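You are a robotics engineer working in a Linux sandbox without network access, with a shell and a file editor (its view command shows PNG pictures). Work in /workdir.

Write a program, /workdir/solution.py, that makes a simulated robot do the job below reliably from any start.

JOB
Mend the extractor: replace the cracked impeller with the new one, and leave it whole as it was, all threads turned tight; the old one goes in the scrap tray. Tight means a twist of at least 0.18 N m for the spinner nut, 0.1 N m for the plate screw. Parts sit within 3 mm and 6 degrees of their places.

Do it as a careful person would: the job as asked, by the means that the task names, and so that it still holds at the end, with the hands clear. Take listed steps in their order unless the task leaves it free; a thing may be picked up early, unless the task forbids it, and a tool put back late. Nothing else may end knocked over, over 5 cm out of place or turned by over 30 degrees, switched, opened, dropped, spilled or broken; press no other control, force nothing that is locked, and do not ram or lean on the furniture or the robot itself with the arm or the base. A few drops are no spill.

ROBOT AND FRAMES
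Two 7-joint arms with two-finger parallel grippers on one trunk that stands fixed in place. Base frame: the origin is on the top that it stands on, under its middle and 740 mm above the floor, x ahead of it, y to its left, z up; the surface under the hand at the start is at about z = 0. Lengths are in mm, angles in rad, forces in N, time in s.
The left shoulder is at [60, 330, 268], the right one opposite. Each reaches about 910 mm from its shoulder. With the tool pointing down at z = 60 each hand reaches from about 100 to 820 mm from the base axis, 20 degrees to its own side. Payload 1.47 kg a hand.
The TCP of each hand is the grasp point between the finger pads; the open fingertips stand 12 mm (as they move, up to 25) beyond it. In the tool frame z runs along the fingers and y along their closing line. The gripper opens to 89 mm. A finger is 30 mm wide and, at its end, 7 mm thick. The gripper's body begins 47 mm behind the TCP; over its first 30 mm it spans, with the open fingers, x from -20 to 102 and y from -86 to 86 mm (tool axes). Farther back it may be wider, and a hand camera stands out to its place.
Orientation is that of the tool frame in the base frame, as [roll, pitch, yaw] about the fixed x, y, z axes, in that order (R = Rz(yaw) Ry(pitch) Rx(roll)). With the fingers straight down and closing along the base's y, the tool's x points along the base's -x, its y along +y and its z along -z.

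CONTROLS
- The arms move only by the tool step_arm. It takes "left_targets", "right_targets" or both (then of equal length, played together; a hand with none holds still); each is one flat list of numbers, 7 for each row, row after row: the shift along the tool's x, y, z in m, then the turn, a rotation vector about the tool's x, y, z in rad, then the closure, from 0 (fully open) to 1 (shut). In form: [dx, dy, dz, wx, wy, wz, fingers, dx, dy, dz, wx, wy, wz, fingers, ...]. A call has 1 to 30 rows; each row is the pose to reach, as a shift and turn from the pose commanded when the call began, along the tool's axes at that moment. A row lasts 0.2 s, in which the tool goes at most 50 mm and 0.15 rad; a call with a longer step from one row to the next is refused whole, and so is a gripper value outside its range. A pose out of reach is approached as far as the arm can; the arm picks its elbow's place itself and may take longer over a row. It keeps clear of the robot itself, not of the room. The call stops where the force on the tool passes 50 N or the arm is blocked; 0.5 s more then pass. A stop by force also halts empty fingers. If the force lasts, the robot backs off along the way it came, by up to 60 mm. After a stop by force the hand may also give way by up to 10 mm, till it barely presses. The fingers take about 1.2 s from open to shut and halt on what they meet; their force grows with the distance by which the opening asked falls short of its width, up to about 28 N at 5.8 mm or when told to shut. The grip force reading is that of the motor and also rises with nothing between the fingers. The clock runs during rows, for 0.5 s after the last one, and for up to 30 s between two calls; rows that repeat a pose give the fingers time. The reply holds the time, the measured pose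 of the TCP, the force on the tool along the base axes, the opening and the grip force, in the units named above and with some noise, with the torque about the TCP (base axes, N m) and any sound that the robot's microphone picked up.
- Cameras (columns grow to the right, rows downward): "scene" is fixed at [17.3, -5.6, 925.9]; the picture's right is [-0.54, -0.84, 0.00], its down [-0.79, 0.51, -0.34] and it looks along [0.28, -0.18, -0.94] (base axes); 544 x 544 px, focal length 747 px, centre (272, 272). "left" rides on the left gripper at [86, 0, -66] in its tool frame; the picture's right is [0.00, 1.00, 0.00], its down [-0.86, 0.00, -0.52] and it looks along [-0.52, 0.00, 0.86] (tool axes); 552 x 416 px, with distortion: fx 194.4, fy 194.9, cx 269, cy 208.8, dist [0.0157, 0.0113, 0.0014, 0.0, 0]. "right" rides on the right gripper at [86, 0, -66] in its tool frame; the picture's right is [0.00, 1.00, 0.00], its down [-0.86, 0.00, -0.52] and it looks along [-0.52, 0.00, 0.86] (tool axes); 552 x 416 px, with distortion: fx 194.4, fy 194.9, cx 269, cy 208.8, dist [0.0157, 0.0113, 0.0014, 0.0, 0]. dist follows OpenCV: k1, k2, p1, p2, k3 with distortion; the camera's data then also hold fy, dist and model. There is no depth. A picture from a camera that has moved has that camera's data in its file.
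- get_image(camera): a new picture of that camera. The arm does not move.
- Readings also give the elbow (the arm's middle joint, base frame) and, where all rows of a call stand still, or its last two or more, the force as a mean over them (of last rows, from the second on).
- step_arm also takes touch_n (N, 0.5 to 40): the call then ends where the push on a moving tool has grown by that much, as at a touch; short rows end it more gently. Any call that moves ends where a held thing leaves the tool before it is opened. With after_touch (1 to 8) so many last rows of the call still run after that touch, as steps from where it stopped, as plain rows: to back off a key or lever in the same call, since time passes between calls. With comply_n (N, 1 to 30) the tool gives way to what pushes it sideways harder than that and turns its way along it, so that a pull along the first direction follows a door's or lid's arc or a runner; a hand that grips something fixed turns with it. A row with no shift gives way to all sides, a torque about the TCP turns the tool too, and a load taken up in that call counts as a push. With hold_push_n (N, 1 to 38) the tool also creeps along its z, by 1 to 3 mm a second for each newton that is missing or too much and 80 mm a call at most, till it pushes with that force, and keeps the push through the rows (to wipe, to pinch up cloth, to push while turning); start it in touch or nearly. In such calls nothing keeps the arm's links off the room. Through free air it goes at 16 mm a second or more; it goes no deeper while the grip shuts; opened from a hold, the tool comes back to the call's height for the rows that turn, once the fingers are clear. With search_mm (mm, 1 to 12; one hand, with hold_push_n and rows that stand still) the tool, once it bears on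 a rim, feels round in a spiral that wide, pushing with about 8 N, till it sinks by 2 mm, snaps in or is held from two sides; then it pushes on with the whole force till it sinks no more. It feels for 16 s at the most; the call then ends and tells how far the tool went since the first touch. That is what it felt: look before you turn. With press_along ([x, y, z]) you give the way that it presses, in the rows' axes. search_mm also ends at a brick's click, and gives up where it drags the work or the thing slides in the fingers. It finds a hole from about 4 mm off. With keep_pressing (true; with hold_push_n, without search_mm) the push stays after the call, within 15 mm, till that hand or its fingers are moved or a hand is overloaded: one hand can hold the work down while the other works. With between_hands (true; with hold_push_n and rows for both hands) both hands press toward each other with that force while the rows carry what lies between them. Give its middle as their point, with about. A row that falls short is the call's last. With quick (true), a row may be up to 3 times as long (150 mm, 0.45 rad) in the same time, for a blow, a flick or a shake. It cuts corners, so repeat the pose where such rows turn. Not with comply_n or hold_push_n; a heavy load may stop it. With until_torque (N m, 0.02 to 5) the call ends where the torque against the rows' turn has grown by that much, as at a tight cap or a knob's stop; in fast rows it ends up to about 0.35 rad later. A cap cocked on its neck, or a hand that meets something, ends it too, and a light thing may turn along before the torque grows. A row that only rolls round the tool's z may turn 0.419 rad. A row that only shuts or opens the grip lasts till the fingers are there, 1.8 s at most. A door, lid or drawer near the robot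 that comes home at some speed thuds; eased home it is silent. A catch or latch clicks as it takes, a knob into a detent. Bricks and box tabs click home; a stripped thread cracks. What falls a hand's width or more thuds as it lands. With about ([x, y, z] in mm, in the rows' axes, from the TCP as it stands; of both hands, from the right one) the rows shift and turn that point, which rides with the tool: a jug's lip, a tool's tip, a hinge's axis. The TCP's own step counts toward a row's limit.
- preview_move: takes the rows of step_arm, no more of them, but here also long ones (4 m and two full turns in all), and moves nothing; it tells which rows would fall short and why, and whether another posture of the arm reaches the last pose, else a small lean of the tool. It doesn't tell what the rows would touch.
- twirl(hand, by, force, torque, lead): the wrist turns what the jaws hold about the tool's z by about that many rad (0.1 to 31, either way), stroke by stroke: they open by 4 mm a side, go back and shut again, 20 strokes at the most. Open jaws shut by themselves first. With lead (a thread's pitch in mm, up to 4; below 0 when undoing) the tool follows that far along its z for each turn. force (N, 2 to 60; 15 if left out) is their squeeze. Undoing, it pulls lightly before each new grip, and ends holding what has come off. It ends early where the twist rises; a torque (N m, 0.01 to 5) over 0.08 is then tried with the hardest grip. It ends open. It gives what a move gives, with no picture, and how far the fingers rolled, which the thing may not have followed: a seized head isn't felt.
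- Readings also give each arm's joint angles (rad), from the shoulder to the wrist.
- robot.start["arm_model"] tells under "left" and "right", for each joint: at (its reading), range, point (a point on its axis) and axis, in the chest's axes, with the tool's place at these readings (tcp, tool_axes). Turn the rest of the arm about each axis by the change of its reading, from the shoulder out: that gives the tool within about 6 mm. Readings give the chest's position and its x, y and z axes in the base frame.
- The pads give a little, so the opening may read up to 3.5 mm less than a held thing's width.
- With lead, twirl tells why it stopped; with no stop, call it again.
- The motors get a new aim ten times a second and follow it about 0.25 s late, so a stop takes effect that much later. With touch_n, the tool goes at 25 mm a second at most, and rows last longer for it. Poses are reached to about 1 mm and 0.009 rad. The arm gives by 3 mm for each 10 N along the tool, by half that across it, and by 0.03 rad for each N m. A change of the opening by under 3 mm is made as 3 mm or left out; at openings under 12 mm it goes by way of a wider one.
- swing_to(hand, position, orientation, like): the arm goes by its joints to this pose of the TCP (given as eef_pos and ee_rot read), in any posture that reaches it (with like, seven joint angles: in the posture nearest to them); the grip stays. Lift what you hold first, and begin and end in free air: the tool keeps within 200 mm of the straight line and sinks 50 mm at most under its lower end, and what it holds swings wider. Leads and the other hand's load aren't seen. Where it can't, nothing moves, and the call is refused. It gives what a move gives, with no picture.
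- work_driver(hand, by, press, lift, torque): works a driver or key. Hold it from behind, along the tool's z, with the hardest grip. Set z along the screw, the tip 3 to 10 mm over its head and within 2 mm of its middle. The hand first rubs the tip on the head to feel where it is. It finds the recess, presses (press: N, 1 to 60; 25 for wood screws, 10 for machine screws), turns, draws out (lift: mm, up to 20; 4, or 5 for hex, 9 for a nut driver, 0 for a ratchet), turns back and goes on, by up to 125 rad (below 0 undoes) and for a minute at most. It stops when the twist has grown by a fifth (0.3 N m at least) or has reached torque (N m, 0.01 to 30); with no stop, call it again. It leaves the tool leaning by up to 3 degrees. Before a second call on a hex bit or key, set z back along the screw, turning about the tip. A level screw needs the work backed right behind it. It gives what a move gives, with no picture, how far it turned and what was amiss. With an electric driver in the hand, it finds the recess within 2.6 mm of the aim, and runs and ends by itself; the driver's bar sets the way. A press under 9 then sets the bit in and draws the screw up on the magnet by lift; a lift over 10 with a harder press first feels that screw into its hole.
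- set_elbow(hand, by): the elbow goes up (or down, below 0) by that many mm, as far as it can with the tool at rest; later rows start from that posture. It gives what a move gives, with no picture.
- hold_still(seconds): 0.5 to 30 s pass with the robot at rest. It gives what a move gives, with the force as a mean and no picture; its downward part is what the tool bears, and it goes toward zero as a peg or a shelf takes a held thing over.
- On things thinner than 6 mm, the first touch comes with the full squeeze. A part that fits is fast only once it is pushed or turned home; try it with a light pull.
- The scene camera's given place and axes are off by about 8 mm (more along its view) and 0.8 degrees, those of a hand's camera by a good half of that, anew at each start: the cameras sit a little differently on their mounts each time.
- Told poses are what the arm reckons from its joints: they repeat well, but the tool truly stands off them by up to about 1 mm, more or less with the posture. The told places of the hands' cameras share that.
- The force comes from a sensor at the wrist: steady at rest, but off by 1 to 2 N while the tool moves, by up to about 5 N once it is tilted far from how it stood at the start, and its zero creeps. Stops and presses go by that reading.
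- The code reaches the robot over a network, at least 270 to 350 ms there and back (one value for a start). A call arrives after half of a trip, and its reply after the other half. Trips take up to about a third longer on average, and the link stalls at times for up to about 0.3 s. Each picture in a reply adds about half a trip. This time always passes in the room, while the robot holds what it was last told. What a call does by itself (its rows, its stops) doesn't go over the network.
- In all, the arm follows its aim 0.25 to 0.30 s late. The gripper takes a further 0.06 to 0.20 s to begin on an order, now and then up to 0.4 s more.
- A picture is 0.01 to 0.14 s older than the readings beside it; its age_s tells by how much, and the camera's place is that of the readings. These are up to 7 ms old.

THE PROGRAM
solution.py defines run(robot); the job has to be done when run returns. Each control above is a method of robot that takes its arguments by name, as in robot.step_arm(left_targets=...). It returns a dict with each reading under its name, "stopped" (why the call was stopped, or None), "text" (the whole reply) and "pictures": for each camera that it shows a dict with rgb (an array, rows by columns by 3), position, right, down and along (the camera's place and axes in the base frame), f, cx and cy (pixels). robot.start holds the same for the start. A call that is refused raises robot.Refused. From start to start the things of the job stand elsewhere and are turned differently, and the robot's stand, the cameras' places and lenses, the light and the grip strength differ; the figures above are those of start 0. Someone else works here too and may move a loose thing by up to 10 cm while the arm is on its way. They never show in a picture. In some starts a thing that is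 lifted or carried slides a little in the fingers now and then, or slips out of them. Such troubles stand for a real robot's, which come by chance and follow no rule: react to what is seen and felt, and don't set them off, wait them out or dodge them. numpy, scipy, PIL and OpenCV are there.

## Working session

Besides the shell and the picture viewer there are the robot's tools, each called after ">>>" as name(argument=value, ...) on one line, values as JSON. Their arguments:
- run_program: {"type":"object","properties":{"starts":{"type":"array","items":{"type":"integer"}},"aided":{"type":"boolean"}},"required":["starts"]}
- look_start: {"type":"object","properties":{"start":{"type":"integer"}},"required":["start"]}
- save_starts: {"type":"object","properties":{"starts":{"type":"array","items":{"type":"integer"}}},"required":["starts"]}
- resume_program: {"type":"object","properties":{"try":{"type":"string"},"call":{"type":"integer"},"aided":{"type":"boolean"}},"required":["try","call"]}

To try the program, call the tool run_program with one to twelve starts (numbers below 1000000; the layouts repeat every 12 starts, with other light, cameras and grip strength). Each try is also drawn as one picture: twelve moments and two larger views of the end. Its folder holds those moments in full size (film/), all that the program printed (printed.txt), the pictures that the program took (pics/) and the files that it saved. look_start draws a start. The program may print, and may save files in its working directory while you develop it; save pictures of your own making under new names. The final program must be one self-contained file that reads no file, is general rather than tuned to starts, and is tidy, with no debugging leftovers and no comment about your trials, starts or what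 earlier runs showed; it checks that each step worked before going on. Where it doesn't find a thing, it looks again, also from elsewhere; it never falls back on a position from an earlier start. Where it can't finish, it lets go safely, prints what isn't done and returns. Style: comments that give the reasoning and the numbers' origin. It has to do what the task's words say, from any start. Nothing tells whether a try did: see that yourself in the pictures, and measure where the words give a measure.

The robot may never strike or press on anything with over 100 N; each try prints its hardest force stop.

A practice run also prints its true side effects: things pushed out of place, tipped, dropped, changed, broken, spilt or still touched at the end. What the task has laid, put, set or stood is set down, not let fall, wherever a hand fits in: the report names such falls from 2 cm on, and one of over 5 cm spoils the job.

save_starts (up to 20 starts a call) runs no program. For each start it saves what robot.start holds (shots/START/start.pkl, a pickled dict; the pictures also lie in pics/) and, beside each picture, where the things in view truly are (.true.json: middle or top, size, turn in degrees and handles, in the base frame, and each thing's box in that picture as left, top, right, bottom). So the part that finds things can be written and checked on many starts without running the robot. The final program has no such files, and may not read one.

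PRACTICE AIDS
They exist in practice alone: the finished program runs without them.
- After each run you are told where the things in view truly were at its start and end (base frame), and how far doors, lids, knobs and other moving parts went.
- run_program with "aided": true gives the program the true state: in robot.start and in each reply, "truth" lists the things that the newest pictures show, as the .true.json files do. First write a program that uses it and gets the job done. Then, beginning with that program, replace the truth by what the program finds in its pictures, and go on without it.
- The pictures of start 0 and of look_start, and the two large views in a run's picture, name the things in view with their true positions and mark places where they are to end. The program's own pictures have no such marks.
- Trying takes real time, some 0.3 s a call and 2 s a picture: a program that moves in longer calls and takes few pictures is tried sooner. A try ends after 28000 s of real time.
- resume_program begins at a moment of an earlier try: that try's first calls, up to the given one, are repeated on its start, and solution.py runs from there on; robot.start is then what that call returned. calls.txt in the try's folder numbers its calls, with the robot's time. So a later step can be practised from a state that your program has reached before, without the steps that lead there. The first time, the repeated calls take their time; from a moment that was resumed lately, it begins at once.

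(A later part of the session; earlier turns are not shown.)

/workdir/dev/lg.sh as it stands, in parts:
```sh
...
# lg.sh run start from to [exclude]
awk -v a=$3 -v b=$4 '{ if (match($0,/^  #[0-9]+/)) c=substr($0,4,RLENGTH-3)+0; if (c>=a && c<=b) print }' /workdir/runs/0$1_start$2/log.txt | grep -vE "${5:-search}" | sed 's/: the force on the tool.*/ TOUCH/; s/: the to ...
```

```bash
cd /workdir; n=$(grep -n "no way back" runs/049_start170/log.txt | head -1 | cut -d: -f1); sed -n "$((n-45)),$((n+40))p" runs/049_start170/log.txt | grep -vE "search|screws \[" | sed 's/: the force on the tool.*/ TOUCH/' | cut -c1-190; grep -E "fit.*housing" runs/049_start170/log.txt | cut -c1-110 | uniq | head -20
```

```text
  #347 t745 r turn_screw n35 h7,u0.15 (177.0 -19.7 220.0 y201.9 l-1.6,0.3) F[-0.2 -1.4  6.3] Mz-0.03 w31.2 J-26/-5/143  
  #348 t747 r leave_recess n4  (176.4 -20.9 225.0 y201.9 l-1.7,0.2) F[ 0.4  0.4 -0.3] Mz-0.01 w31.2 J-27/-5/143  
    refused row 1 steps farther than a row can; nothing moved
  #348 t747 r turn_screw n13  (176.4 -20.9 225.0 y201.9 l-1.7,0.2) F[ 0.4  0.4 -0.3] Mz-0.01 w31.2 J-27/-5/143  
  #350 t756 r turn_screw n35  (183.3 -27.5 225.3 y-67.9 l-0.0,-1.5) F[0.2 0.6 0.2] Mz0.00 w31.2 J-36/35/144  
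  #351 t757 r lower n3 t3 (183.8 -27.4 219.9 y-67.9 l0.1,-1.5) F[0.1 0.2 1. ] Mz0.00 w31.2 J-35/35/144 row 3 (right hand) TOUCH
  #352 t758 r enter_recess n2 h7 (183.8 -27.3 219.9 y-67.9 l0.0,-1.4) F[-0.2 -0.8  6.7] Mz0.00 w31.2 J-35/35/144  
    refused row 1 steps farther than a row can; nothing moved
  #352 t758 r turn_screw n13 h7,u0.15 (183.8 -27.3 219.9 y-67.9 l0.0,-1.4) F[-0.2 -0.8  6.7] Mz0.00 w31.2 J-35/35/144  
  #354 t768 r turn_screw n35 h7,u0.15 (177.0 -20.1 220.1 y201.7 l-1.7,0.1) F[-0.6 -2.2  6.7] Mz-0.03 w31.2 J-27/-2/144  
  #355 t769 r leave_recess n5  (176.7 -20.7 224.9 y202.2 l-1.8,-0.2) F[ 0.1  0.2 -0.7] Mz-0.02 w31.2 J-28/-2/143  
    refused row 1 steps farther than a row can; nothing moved
  #355 t769 r turn_screw n13  (176.7 -20.7 224.9 y202.2 l-1.8,-0.2) F[ 0.1  0.2 -0.7] Mz-0.02 w31.2 J-28/-2/143  
  #357 t778 r turn_screw n35  (183.3 -27.0 225.3 y-68.1 l-0.0,-1.7) F[ 0.6  0.8 -0.3] Mz-0.01 w31.2 J-38/37/143  
  #358 t780 r lower n3 t3 (183.8 -27.6 220.0 y-68.0 l0.0,-1.7) F[0.1 0.2 0.8] Mz0.00 w31.2 J-37/38/144 row 3 (right hand) TOUCH
  #359 t781 r enter_recess n2 h7 (184.1 -27.1 220.0 y-68.0 l0.1,-1.5) F[-0.6 -0.9  6.6] Mz0.00 w31.2 J-37/38/144  
    refused row 1 steps farther than a row can; nothing moved
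  #359 t781 r turn_screw n13 h7,u0.15 (184.1 -27.1 220.0 y-68.0 l0.1,-1.5) F[-0.6 -0.9  6.6] Mz0.00 w31.2 J-37/38/144  
  #361 t790 r turn_screw n35 h7,u0.15 (176.6 -20.4 220.2 y202.0 l-1.7,0.2) F[-0.6 -2.   6.5] Mz-0.03 w31.2 J-27/0/144  
  #362 t792 r leave_recess n4  (176.5 -21.0 225.3 y202.0 l-1.8,-0.3) F[ 0.5  0.2 -0.6] Mz-0.01 w31.2 J-28/0/143  
  #363 t794 r turn_screw n5  (176.8 -20.5 234.7 y202.0 l-1.8,-0.3) F[ 0.4  0.3 -0.4] Mz-0.01 w31.2 J-28/0/142  
    unreachable right 5 (110.5 -429.4 169.3 y-90.5 l-0.5,-1.6) right hand would fall short: row 20, 21 (row 20: the arm would meet the robot's body; short by 20.0 mm and 0.0 rad; no clear po
    unreachable right 5 (110.5 -429.4 169.3 y-90.5 l-0.5,-1.6) right hand would fall short: row 21, 22 (row 21: the arm would meet the robot's body; short by 20.0 mm and 0.0 rad; no clear po
    unreachable right 5 (110.5 -429.4 169.3 y-90.5 l-0.5,-1.6) right hand would fall short: row 23, 24 (row 23: the arm would meet the robot's body; short by 23.0 mm and 0.0 rad; no clear po
    unreachable right 5 (110.5 -429.4 169.3 y-90.5 l-0.5,-1.6) right hand would fall short: row 22, 23 (row 22: the arm would meet the robot's body; short by 24.0 mm and 0.0 rad; no clear po
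    unreachable right 5 (110.5 -429.4 169.3 y-90.5 l-0.5,-1.6) right hand would fall short: row 22, 23 (row 22: the arm would meet the robot's body; short by 26.0 mm and 0.0 rad; no clear po
    unreachable right 5 (110.5 -429.4 169.3 y-90.5 l-0.5,-1.6) right hand would fall short: row 23, 24 (row 23: the arm would meet the robot's body; short by 26.0 mm and 0.0 rad; no clear po
    unreachable right 5 (110.5 -429.4 169.3 y-90.5 l-0.5,-1.6) right hand would fall short: row 21, 22 (row 21: the arm would meet the robot's body; short by 23.0 mm and 0.0 rad; no clear po
    unreachable right 5 (110.5 -429.4 169.3 y-90.5 l-0.5,-1.6) right hand would fall short: row 18, 19 (row 18: the arm would meet the robot's body; short by 22.0 mm and 0.0 rad; no clear po
    unreachable right 5 (112.5 -429.9 169.3 y-73.3 l0.0,-1.6) right hand would fall short: row 19, 20 (row 19: the arm would meet the robot's body; short by 27.0 mm and 0.0 rad; no clear pos
    unreachable right 5 (112.5 -429.9 169.3 y-73.3 l0.0,-1.6) right hand would fall short: row 20, 21 (row 20: the arm would meet the robot's body; short by 27.0 mm and 0.0 rad; no clear pos
    unreachable right 5 (112.5 -429.9 169.3 y-73.3 l0.0,-1.6) right hand would fall short: row 22, 23 (row 22: the arm would meet the robot's body; short by 28.0 mm and 0.0 rad; no clear pos
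    unreachable right 5 (112.5 -429.9 169.3 y-73.3 l0.0,-1.6) right hand would fall short: row 22, 23 (row 22: the arm would meet the robot's body; short by 29.0 mm and 0.0 rad; no clear pos
    unreachable right 5 (112.5 -429.9 169.3 y-73.3 l0.0,-1.6) right hand would fall short: row 22, 23 (row 22: the arm would meet the robot's body; short by 29.0 mm and 0.0 rad; no clear pos
    unreachable right 5 (112.5 -429.9 169.3 y-73.3 l0.0,-1.6) right hand would fall short: row 22, 23 (row 22: the arm would meet the robot's body; short by 29.0 mm and 0.0 rad; no clear pos
    unreachable right 5 (112.5 -429.9 169.3 y-73.3 l0.0,-1.6) right hand would fall short: row 20, 21 (row 20: the arm would meet the robot's body; short by 29.0 mm and 0.0 rad; no clear pos
    unreachable right 5 (112.5 -429.9 169.3 y-73.3 l0.0,-1.6) right hand would fall short: row 18, 19 (row 18: the arm would meet the robot's body; short by 28.0 mm and 0.0 rad; no clear pos
    unreachable right 5 (108.7 -428.3 169.3 y-107.7 l-0.9,-1.4) right hand would fall short: row 19, 20, 21 (row 19: the arm would meet the robot's body; short by 20.0 mm and 0.0 rad; no cle
    unreachable right 5 (108.7 -428.3 169.3 y-107.7 l-0.9,-1.4) right hand would fall short: row 20, 21, 22 (row 20: the arm would meet the robot's body; short by 20.0 mm and 0.0 rad; no cle
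    unreachable right 5 (108.7 -428.3 169.3 y-107.7 l-0.9,-1.4) right hand would fall short: row 22, 23, 24 (row 22: the arm would meet the robot's body; short by 20.0 mm and 0.0 rad; no cle
    unreachable right 5 (108.7 -428.3 169.3 y-107.7 l-0.9,-1.4) right hand would fall short: row 21, 22, 23 (row 21: the arm would meet the robot's body; short by 20.0 mm and 0.0 rad; no cle
    unreachable right 5 (108.7 -428.3 169.3 y-107.7 l-0.9,-1.4) right hand would fall short: row 21, 22, 23 (row 21: the arm would meet the robot's body; short by 20.0 mm and 0.0 rad; no cle
    unreachable right 5 (108.7 -428.3 169.3 y-107.7 l-0.9,-1.4) right hand would fall short: row 22, 23, 24 (row 22: the arm would meet the robot's body; short by 20.0 mm and 0.0 rad; no cle
    unreachable right 5 (108.7 -428.3 169.3 y-107.7 l-0.9,-1.4) right hand would fall short: row 20, 21, 22 (row 20: the arm would meet the robot's body; short by 20.0 mm and 0.0 rad; no cle
    unreachable right 5 (108.7 -428.3 169.3 y-107.7 l-0.9,-1.4) right hand would fall short: row 17, 18, 19 (row 17: the arm would meet the robot's body; short by 20.0 mm and 0.0 rad; no cle
While undoing the plate screws: there is no way back to the stand.
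  #388 t802 l free_hands n1  (311.1 331.9 470.1 y-25.6 l0.2,0.1) F[ 0.2  0.4 -0.3] Mz0.00 w62.0 J-35/-2/107  
  #389 t804 r free_hands n1  (176.8 -20.5 234.2 y202.0 l-1.8,-0.3) F[ 0.4  0.2 -0.4] Mz-0.01 w31.2 J-28/0/142  
  #390 t806 r free_hands n8  (177.2 -20.7 257.3 y202.0 l-1.8,-0.3) F[ 0.4  0.4 -0.5] Mz-0.01 w31.2 J-29/0/139  
    unreachable right 5 (110.5 -429.4 169.3 y-90.5 l-0.5,-1.6) right hand would fall short: row 20, 21 (row 20: the arm would meet the robot's body; short by 20.0 mm and 0.0 rad; no clear po
    unreachable right 5 (110.5 -429.4 169.3 y-90.5 l-0.5,-1.6) right hand would fall short: row 21, 22 (row 21: the arm would meet the robot's body; short by 20.0 mm and 0.0 rad; no clear po
    unreachable right 5 (110.5 -429.4 169.3 y-90.5 l-0.5,-1.6) right hand would fall short: row 23, 24 (row 23: the arm would meet the robot's body; short by 23.0 mm and 0.0 rad; no clear po
    unreachable right 5 (110.5 -429.4 169.3 y-90.5 l-0.5,-1.6) right hand would fall short: row 22, 23 (row 22: the arm would meet the robot's body; short by 24.0 mm and 0.0 rad; no clear po
    unreachable right 5 (110.5 -429.4 169.3 y-90.5 l-0.5,-1.6) right hand would fall short: row 22, 23 (row 22: the arm would meet the robot's body; short by 26.0 mm and 0.0 rad; no clear po
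    unreachable right 5 (110.5 -429.4 169.3 y-90.5 l-0.5,-1.6) right hand would fall short: row 23, 24 (row 23: the arm would meet the robot's body; short by 24.0 mm and 0.0 rad; no clear po
    unreachable right 5 (110.5 -429.4 169.3 y-90.5 l-0.5,-1.6) right hand would fall short: row 21, 22 (row 21: the arm would meet the robot's body; short by 23.0 mm and 0.0 rad; no clear po
    unreachable right 5 (110.5 -429.4 169.3 y-90.5 l-0.5,-1.6) right hand would fall short: row 18, 19 (row 18: the arm would meet the robot's body; short by 22.0 mm and 0.0 rad; no clear po
    unreachable right 5 (112.5 -429.9 169.3 y-73.3 l0.0,-1.6) right hand would fall short: row 19, 20 (row 19: the arm would meet the robot's body; short by 26.0 mm and 0.0 rad; no clear pos
    unreachable right 5 (112.5 -429.9 169.3 y-73.3 l0.0,-1.6) right hand would fall short: row 20, 21 (row 20: the arm would meet the robot's body; short by 27.0 mm and 0.0 rad; no clear pos
    unreachable right 5 (112.5 -429.9 169.3 y-73.3 l0.0,-1.6) right hand would fall short: row 19, 20 (row 19: the arm would meet the robot's body; short by 28.0 mm and 0.0 rad; no clear pos
    unreachable right 5 (112.5 -429.9 169.3 y-73.3 l0.0,-1.6) right hand would fall short: row 22, 23 (row 22: the arm would meet the robot's body; short by 28.0 mm and 0.0 rad; no clear pos
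    unreachable right 5 (112.5 -429.9 169.3 y-73.3 l0.0,-1.6) right hand would fall short: row 22, 23 (row 22: the arm would meet the robot's body; short by 29.0 mm and 0.0 rad; no clear pos
    unreachable right 5 (112.5 -429.9 169.3 y-73.3 l0.0,-1.6) right hand would fall short: row 19, 20 (row 19: the arm would meet the robot's body; short by 29.0 mm and 0.0 rad; no clear pos
    unreachable right 5 (112.5 -429.9 169.3 y-73.3 l0.0,-1.6) right hand would fall short: row 22, 23 (row 22: the arm would meet the robot's body; short by 29.0 mm and 0.0 rad; no clear pos
    unreachable right 5 (112.5 -429.9 169.3 y-73.3 l0.0,-1.6) right hand would fall short: row 22, 23 (row 22: the arm would meet the robot's body; short by 29.0 mm and 0.0 rad; no clear pos
    unreachable right 5 (108.7 -428.3 169.3 y-107.7 l-0.9,-1.4) right hand would fall short: row 19, 20, 21 (row 19: the arm would meet the robot's body; short by 20.0 mm and 0.0 rad; no cle
    unreachable right 5 (108.7 -428.3 169.3 y-107.7 l-0.9,-1.4) right hand would fall short: row 20, 21, 22 (row 20: the arm would meet the robot's body; short by 20.0 mm and 0.0 rad; no cle
    unreachable right 5 (108.7 -428.3 169.3 y-107.7 l-0.9,-1.4) right hand would fall short: row 22, 23, 24 (row 22: the arm would meet the robot's body; short by 20.0 mm and 0.0 rad; no cle
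    unreachable right 5 (108.7 -428.3 169.3 y-107.7 l-0.9,-1.4) right hand would fall short: row 21, 22, 23 (row 21: the arm would meet the robot's body; short by 20.0 mm and 0.0 rad; no cle
    unreachable right 5 (108.7 -428.3 169.3 y-107.7 l-0.9,-1.4) right hand would fall short: row 21, 22, 23 (row 21: the arm would meet the robot's body; short by 20.0 mm and 0.0 rad; no cle
    unreachable right 5 (108.7 -428.3 169.3 y-107.7 l-0.9,-1.4) right hand would fall short: row 22, 23, 24 (row 22: the arm would meet the robot's body; short by 20.0 mm and 0.0 rad; no cle
    unreachable right 5 (108.7 -428.3 169.3 y-107.7 l-0.9,-1.4) right hand would fall short: row 20, 21, 22 (row 20: the arm would meet the robot's body; short by 20.0 mm and 0.0 rad; no cle
    unreachable right 5 (108.7 -428.3 169.3 y-107.7 l-0.9,-1.4) right hand would fall short: row 17, 18, 19 (row 17: the arm would meet the robot's body; short by 20.0 mm and 0.0 rad; no cle
While freeing the hands: there is no way back to the stand.
  #415 t815 l free_hands n1  (311.1 331.8 470.1 y-25.6 l0.2,0.1) F[ 0.3  0.5 -0.4] Mz0.00 w62.0 J-35/-2/107  
  #416 t816 r free_hands n1  (177.2 -20.7 256.8 y202.0 l-1.8,-0.3) F[ 0.5  0.4 -0.9] Mz-0.01 w31.2 J-29/0/139  
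  #417 t817 r free_hands n1  (177.2 -20.8 257.5 y202.0 l-1.8,-0.3) F[ 0.6  0.5 -0.6] Mz-0.01 w31.2 J-29/0/139  
    unreachable right 5 (110.5 -429.4 169.3 y-90.5 l-0.5,-1.6) right hand would fall short: row 20, 21 (row 20: the arm would meet the robot's body; short by 20.0 mm and 0.0 rad; no clear po
    unreachable right 5 (110.5 -429.4 169.3 y-90.5 l-0.5,-1.6) right hand would fall short: row 21, 22 (row 21: the arm would meet the robot's body; short by 20.0 mm and 0.0 rad; no clear po
    unreachable right 5 (110.5 -429.4 169.3 y-90.5 l-0.5,-1.6) right hand would fall short: row 19, 20 (row 19: the arm would meet the robot's body; short by 22.0 mm and 0.0 rad; no clear po
    unreachable right 5 (110.5 -429.4 169.3 y-90.5 l-0.5,-1.6) right hand would fall short: row 23, 24 (row 23: the arm would meet the robot's body; short by 22.0 mm and 0.0 rad; no clear po
    unreachable right 5 (110.5 -429.4 169.3 y-90.5 l-0.5,-1.6) right hand would fall short: row 22, 23 (row 22: the arm would meet the robot's body; short by 24.0 mm and 0.0 rad; no clear po
    unreachable right 5 (110.5 -429.4 169.3 y-90.5 l-0.5,-1.6) right hand would fall short: row 19, 20 (row 19: the arm would meet the robot's body; short by 24.0 mm and 0.0 rad; no clear po
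    unreachable right 5 (110.5 -429.4 169.3 y-90.5 l-0.5,-1.6) right hand would fall short: row 22, 23 (row 22: the arm would meet the robot's body; short by 26.0 mm and 0.0 rad; no clear po
    unreachable right 5 (110.5 -429.4 169.3 y-90.5 l-0.5,-1.6) right hand would fall short: row 23, 24 (row 23: the arm would meet the robot's body; short by 24.0 mm and 0.0 rad; no clear po
    unreachable right 5 (112.5 -429.9 169.3 y-73.3 l0.0,-1.6) right hand would fall short: row 19, 20 (row 19: the arm would meet the robot's body; short by 26.0 mm and 0.0 rad; no clear pos
    fit[21] housing x1 (174.7 -98.2 0.0 y283.2 l0.0,0.0) share 1.00 moved 1.4 err [-1.75  0.65] dyaw 0.2 true 
    fit[24] housing x1 (174.6 -97.7 0.0 y283.1 l0.0,0.0) share 1.00 moved 0.4 err [-1.81  1.09] dyaw 0.1 true 
    fit[24] housing x1 (174.6 -97.7 0.0 y283.1 l0.0,0.0) share 1.00 moved 0.4 err [-1.8   1.09] dyaw 0.1 true 
    fit[27] housing x1 (174.6 -97.9 0.0 y283.1 l0.0,0.0) share 1.00 moved 0.2 err [-1.83  0.92] dyaw 0.1 true 
    fit[30] housing x1 (174.5 -97.8 0.0 y283.1 l0.0,0.0) share 1.00 moved 0.2 err [-0.96  1.02] dyaw 0.1 true 
    fit[33] housing x1 (174.4 -98.0 0.0 y283.1 l0.0,0.0) share 1.00 moved 0.2 err [-1.02 -0.17] dyaw 0.1 true 
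    fit[36] housing x1 (175.1 -97.9 0.0 y279.9 l0.0,0.0) share 0.35 moved 0.7 err [-8.16 -0.94] dyaw -0.1 true
    fit[36] housing x1 (181.9 -96.7 0.0 y279.9 l0.0,0.0) share 1.00 moved 1.2 err [-1.37  0.21] dyaw -0.1 true
    fit[39] housing x1 (183.4 -89.7 0.0 y278.8 l0.0,0.0) share 1.00 moved 7.2 err [-1.78  0.92] dyaw -0.2 true
    fit[39] housing x1 (183.4 -89.7 0.0 y278.8 l0.0,0.0) share 1.00 moved 1.6 err [-1.78  0.92] dyaw -0.2 true
    fit[42] housing x1 (183.1 -90.1 0.0 y278.9 l0.0,0.0) share 1.00 moved 0.4 err [-1.07  0.6 ] dyaw -0.1 true
    fit[45] housing x1 (189.2 -81.7 0.0 y275.7 l0.0,0.0) share 1.00 moved 10.3 err [-0.9   1.05] dyaw -0.3 tru
    fit[45] housing x1 (189.2 -81.7 0.0 y275.7 l0.0,0.0) share 1.00 moved 2.0 err [-0.9   1.05] dyaw -0.3 true
    fit[46] housing x1 (189.2 -82.0 0.0 y275.6 l0.0,0.0) share 1.00 moved 0.3 err [-0.86  0.76] dyaw -0.4 true
```

```bash
cd /workdir; awk '/^X trial 0/{f=1} f' runs/049_start174/log.txt | grep -vE "search|fit\[" | sed 's/ J-\?[0-9]*\/-\?[0-9]*\/-\?[0-9]*//; s/: the force on the tool.*/ TOUCH/' | cut -c1-150 | tail -62
```

```text
  #287 t584 r free_hands n1  (174.7 -46.0 137.6 y8.7 l0.2,0.1) F[ 0.1 -0.6 -0.3] Mz-0.01 w88.7  
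  #288 t587 r free_hands n7  (174.9 -46.1 203.8 y8.7 l0.1,0.1) F[ 0.  -0.7 -0.1] Mz-0.01 w88.7  
  #290 t590 r travel n13  (308.2 -330.4 470.1 y25.4 l-0.1,-0.1) F[ 0.  -0.6 -0.3] Mz-0.01 w88.7  
  #292 t594 r travel n14  (173.8 -46.8 138.1 y8.6 l-0.3,0.0) F[ 0.  -0.8 -0.5] Mz-0.01 w88.7  
      screws [([126.0, -9.0, 57.0], [48.0, 66.0], 0), ([224.0, -82.0, 57.0], [48.0, 66.0], 0)]
  #294 t597 r align n3  (174.3 -45.0 138.1 y8.5 l-0.3,0.0) F[ 0.  -0.9 -0.4] Mz0.00 w88.7  
  #295 t600 r fetch n14 t5 (174.2 -44.9 72.2 y8.6 l-0.3,0.0) F[-0.1 -0.8 -0.2] Mz0.00 w88.7  
  #296 t602 r grip n1  (174.4 -45.0 72.4 y8.5 l0.1,-0.0) F[ 0.1 -0.6 -0.3] Mz0.01 w81.9  
  #297 t604 r lift n10 t7 (174.4 -44.9 80.9 y8.7 l0.2,-0.1) F[-0.7 -1.5 -0.7] Mz0.11 w81.9 row 7 (right hand) TOUCH
  #298 t606 r lift n4  (175.3 -44.4 77.4 y8.8 l0.3,1.6) F[ 0.3 -3.8 13.3] Mz0.32 w81.9  
  #299 t608 r grip n1  (175.4 -44.3 77.6 y8.9 l0.4,1.8) F[-0.2 -0.7 -0.4] Mz-0.01 w88.7  
  #300 t610 r release n5  (173.9 -45.5 138.1 y8.4 l-0.3,0.0) F[-0.1 -0.7 -0.6] Mz-0.02 w88.7  
While x off: the plate doesn't come free.
  #301 t611 l free_hands n1  (313.8 329.2 469.5 y-25.7 l-0.1,0.0) F[ 0.3 -0.4 -0.2] Mz0.00 w0.0  
  #302 t612 r free_hands n1  (173.6 -46.1 137.1 y8.4 l-0.2,-0.4) F[ 0.  -0.7 -0.6] Mz0.00 w88.7  
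  #303 t614 r free_hands n7  (173.2 -46.5 203.5 y8.4 l-0.3,-0.4) F[-0.1 -0.9 -0.8] Mz-0.02 w88.7  
  #305 t618 r travel n13  (309.4 -332.0 468.6 y25.4 l-0.1,-0.1) F[-0.3 -0.8 -0.8] Mz0.00 w88.7  
  #307 t622 r travel n14  (174.0 -45.1 137.2 y8.1 l0.1,-0.1) F[ 0.  -0.9 -0.7] Mz-0.01 w88.7  
      screws [([128.0, -8.0, 57.0], [48.0, 66.0], 0), ([217.0, -86.0, 52.0], [42.0, 61.0], 2)]
  #309 t624 r align n3  (175.7 -43.8 138.1 y8.1 l0.1,-0.1) F[-0.1 -0.8 -0.6] Mz-0.01 w88.7  
  #310 t628 r fetch n14 t5 (176.0 -43.9 72.0 y8.1 l0.1,-0.1) F[ 0.  -0.9 -0.3] Mz0.00 w88.7  
  #311 t630 r grip n1  (176.1 -43.8 72.3 y8.0 l0.1,-0.1) F[ 0.  -0.6 -0.5] Mz-0.01 w81.9  
  #312 t632 r lift n10 t7 (176.2 -43.7 80.0 y8.1 l0.1,-0.1) F[ 0.  -0.7 -1.7] Mz-0.01 w81.9 row 6 (right hand) TOUCH
  #313 t633 r lift n4  (175.9 -44.3 77.0 y8.2 l-0.5,0.4) F[ 0.  -0.4 -1.1] Mz0.01 w81.9 row 4 (right hand) TOUCH
While x off: right hand: stopped in row 4 (right hand) TOUCH
  #314 t634 l free_hands n1  (314.8 329.0 469.5 y-25.7 l-0.1,0.0) F[ 0.3 -0.5  0.1] Mz0.00 w0.0  
  #315 t636 r free_hands n1  (175.9 -44.2 77.2 y8.2 l-0.5,0.4) F[ 0.  -0.7 -1.6] Mz0.00 w81.9  
  #316 t638 r lift n10 t7 (176.5 -43.8 102.3 y8.2 l-0.5,0.4) F[-0.2 -0.8 -1.9] Mz-0.02 w81.9  
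  #317 t640 r lift n1  (176.5 -43.8 102.8 y8.2 l-0.5,0.4) F[-0.2 -0.9 -1.9] Mz-0.01 w81.9  
  #319 t645 r travel n22  (359.5 -500.2 99.0 y-29.4 l0.3,-0.3) F[-0.1 -0.8 -1.7] Mz-0.02 w81.9  
      screws [([343.0, -441.0, 77.0], [68.0, 86.0], 1), ([369.0, -557.0, 80.0], [71.0, 90.0], 2)]
  #321 t647 r park n2  (361.5 -499.7 71.3 y-29.9 l1.5,-0.5) F[ 0.  -1.  -1.8] Mz-0.01 w81.9  
  #322 t651 r lower n14 t3 (362.2 -499.5 25.6 y-29.9 l1.1,-0.4) F[ 0.1 -1.  -1.2] Mz-0.01 w81.9 row 14 (right hand) TOUCH
  #323 t652 r grip n1  (362.3 -499.7 25.7 y-29.9 l1.1,-0.4) F[ 0.1 -0.9 -0.5] Mz-0.01 w88.7  
  #324 t654 r release n5  (361.9 -499.7 91.4 y-29.9 l1.1,-0.4) F[ 0.2 -0.6 -0.9] Mz-0.02 w88.7  
  #326 t658 r travel n13  (310.7 -329.8 470.4 y25.6 l0.1,0.1) F[ 0.1 -0.7 -0.8] Mz-0.01 w88.7  
X trial 1
  #328 t661 r travel n14  (175.5 -43.9 140.7 y8.3 l0.2,-0.1) F[ 0.1 -0.9 -0.5] Mz-0.01 w88.7  
      screws [([344.0, -436.0, 9.0], [0.0, 18.0], 0)]
  #331 t666 r travel n15  (360.7 -499.6 86.4 y-29.6 l-0.0,-0.2) F[-0.1 -0.7 -0.8] Mz-0.01 w88.7  
      screws [([344.0, -436.0, 9.0], [0.0, 18.0], 0), ([379.0, -553.0, 7.0], [-3.0, 17.0], 68)]
  #333 t668 r align n3  (358.8 -494.9 86.5 y-30.9 l-0.0,-0.2) F[ 0.1 -0.8 -0.6] Mz-0.01 w88.7  
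  #334 t672 r fetch n14 t5 (358.6 -494.8 20.6 y-30.9 l-0.0,-0.2) F[ 0.  -0.5 -0.6] Mz-0.01 w88.7  
  #335 t674 r grip n1  (358.6 -494.7 21.0 y-30.9 l-0.0,-0.2) F[-0.3 -0.3  0.9] Mz0.05 w81.9  
      screws [([344.0, -436.0, 9.0], [0.0, 18.0], 0), ([379.0, -553.0, 7.0], [-2.0, 17.0], 68)]
  #339 t694 r centre_screws n86  (359.4 -494.2 21.0 y-31.0 l-0.1,-0.0) F[ 0.1 -1.2  0.5] Mz-0.05 w81.9  
      screws [([344.0, -436.0, 9.0], [0.0, 18.0], 0), ([379.0, -553.0, 7.0], [-2.0, 17.0], 68)]
  #341 t698 r lift n10 t7 (358.7 -494.5 44.5 y-30.9 l0.0,0.2) F[ 0.1 -0.3 -1.8] Mz-0.02 w81.9  
  #342 t699 r lift n5  (358.8 -493.9 98.7 y-30.9 l0.0,0.2) F[-0.3 -0.2 -1.9] Mz-0.01 w81.9  
  #344 t705 r travel n22  (175.9 -43.4 97.9 y8.3 l-0.0,0.2) F[ 0.  -0.6 -1.5] Mz-0.01 w81.9  
      screws [([128.0, -8.0, 76.0], [67.0, 85.0], 0), ([229.0, -77.0, 84.0], [75.0, 94.0], 69)]
  #346 t707 r align n3  (176.2 -42.9 85.1 y8.3 l-0.0,0.2) F[-0.1 -0.6 -1.5] Mz-0.01 w81.9  
  #347 t708 r align n3  (176.4 -43.1 85.8 y8.8 l-0.0,0.2) F[ 0.1 -0.6 -1.6] Mz-0.01 w81.9  
  #348 t710 r align n3  (175.1 -43.3 85.4 y8.8 l-0.0,0.2) F[ 0.  -0.5 -1.7] Mz-0.01 w81.9  
      screws [([127.0, -8.0, 63.0], [54.0, 72.0], 0), ([229.0, -77.0, 72.0], [62.0, 82.0], 69)]
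X   hover [-0.61 -0.16]
  #350 t712 r lower n5 t3 (176.0 -42.9 73.4 y8.7 l-0.0,0.0) F[ 0.  -0.6 -1.3] Mz0.00 w81.9 row 5 (right hand) TOUCH
  #351 t714 r grip n1  (175.9 -42.8 73.5 y8.7 l-0.0,0.0) F[ 0.1 -0.6 -0.2] Mz0.00 w88.7  
  #352 t716 r release n5  (175.4 -43.4 139.6 y8.7 l-0.1,0.0) F[-0.3 -0.6 -0.6] Mz-0.02 w88.7  
      screws [([128.0, -7.0, 57.0], [48.0, 66.0], 0), ([229.0, -76.0, 59.0], [49.0, 69.0], 68)]
X   END      [(62, 6, 59, 68), (-60, 1, 57, 0)] [(52.0, 0)]
== DONE
```

```bash
cd /workdir; ls; wc -l src/*.py; cat build.sh; grep -E '^== |^While|^X' runs/049_start170/log.txt | head -50
```

```text
build.sh
dev
lay.py
log.txt
m6l.npy
m6r.npy
m_scene.png
mont.py
p.sh
pics
runs
shots
solution.py
src
start0
t.py
tab.py
v1.png
v2.png
   98 src/a_geo.py
  291 src/b_see.py
   50 src/c_parts.py
  286 src/d_room.py
  158 src/e_arm.py
  279 src/f_hands.py
  689 src/g_job.py
 1851 total
#!/bin/bash
# build.sh final | build.sh STOP [run start step]
cd /workdir
if [ "$1" = final ]; then cat src/*.py > solution.py; else
cat src/*.py dev/wrap.py > solution.py
echo "STOP = ${1:-99}" >> solution.py
if [ -n "$2" ]; then python3 - "$2" "$3" "$4" >> solution.py <<'P'
import sys,pickle
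r,s,k=map(int,sys.argv[1:4]); c,b=pickle.load(open(f'/workdir/runs/{r:03d}_start{s}/snaps.pkl','rb'))[k]
print('RESUME =',(b,k)); print('call',c,file=sys.stderr)
P
else echo "RESUME = None" >> solution.py; fi; fi
python3 -m pyflakes solution.py 2>/dev/null; python3 -c "import ast;ast.parse(open('/workdir/solution.py').read())"
== STEP 0 finding the things at call 0 cpu 0
== STEP 1 taking off the grille at call 48 cpu 16
While taking off the grille: left hand: stopped in row 10 (left hand): the held thing left the tool; the commanded pose is now the measured one.
== STEP 2 undoing the plate screws at call 91 cpu 23
While undoing the plate screws: there is no way back to the stand.
While freeing the hands: there is no way back to the stand.
While freeing the hands: there is no way back to the stand.
While freeing the hands: there is no way back to the stand.
== FAILED undoing the plate screws
```

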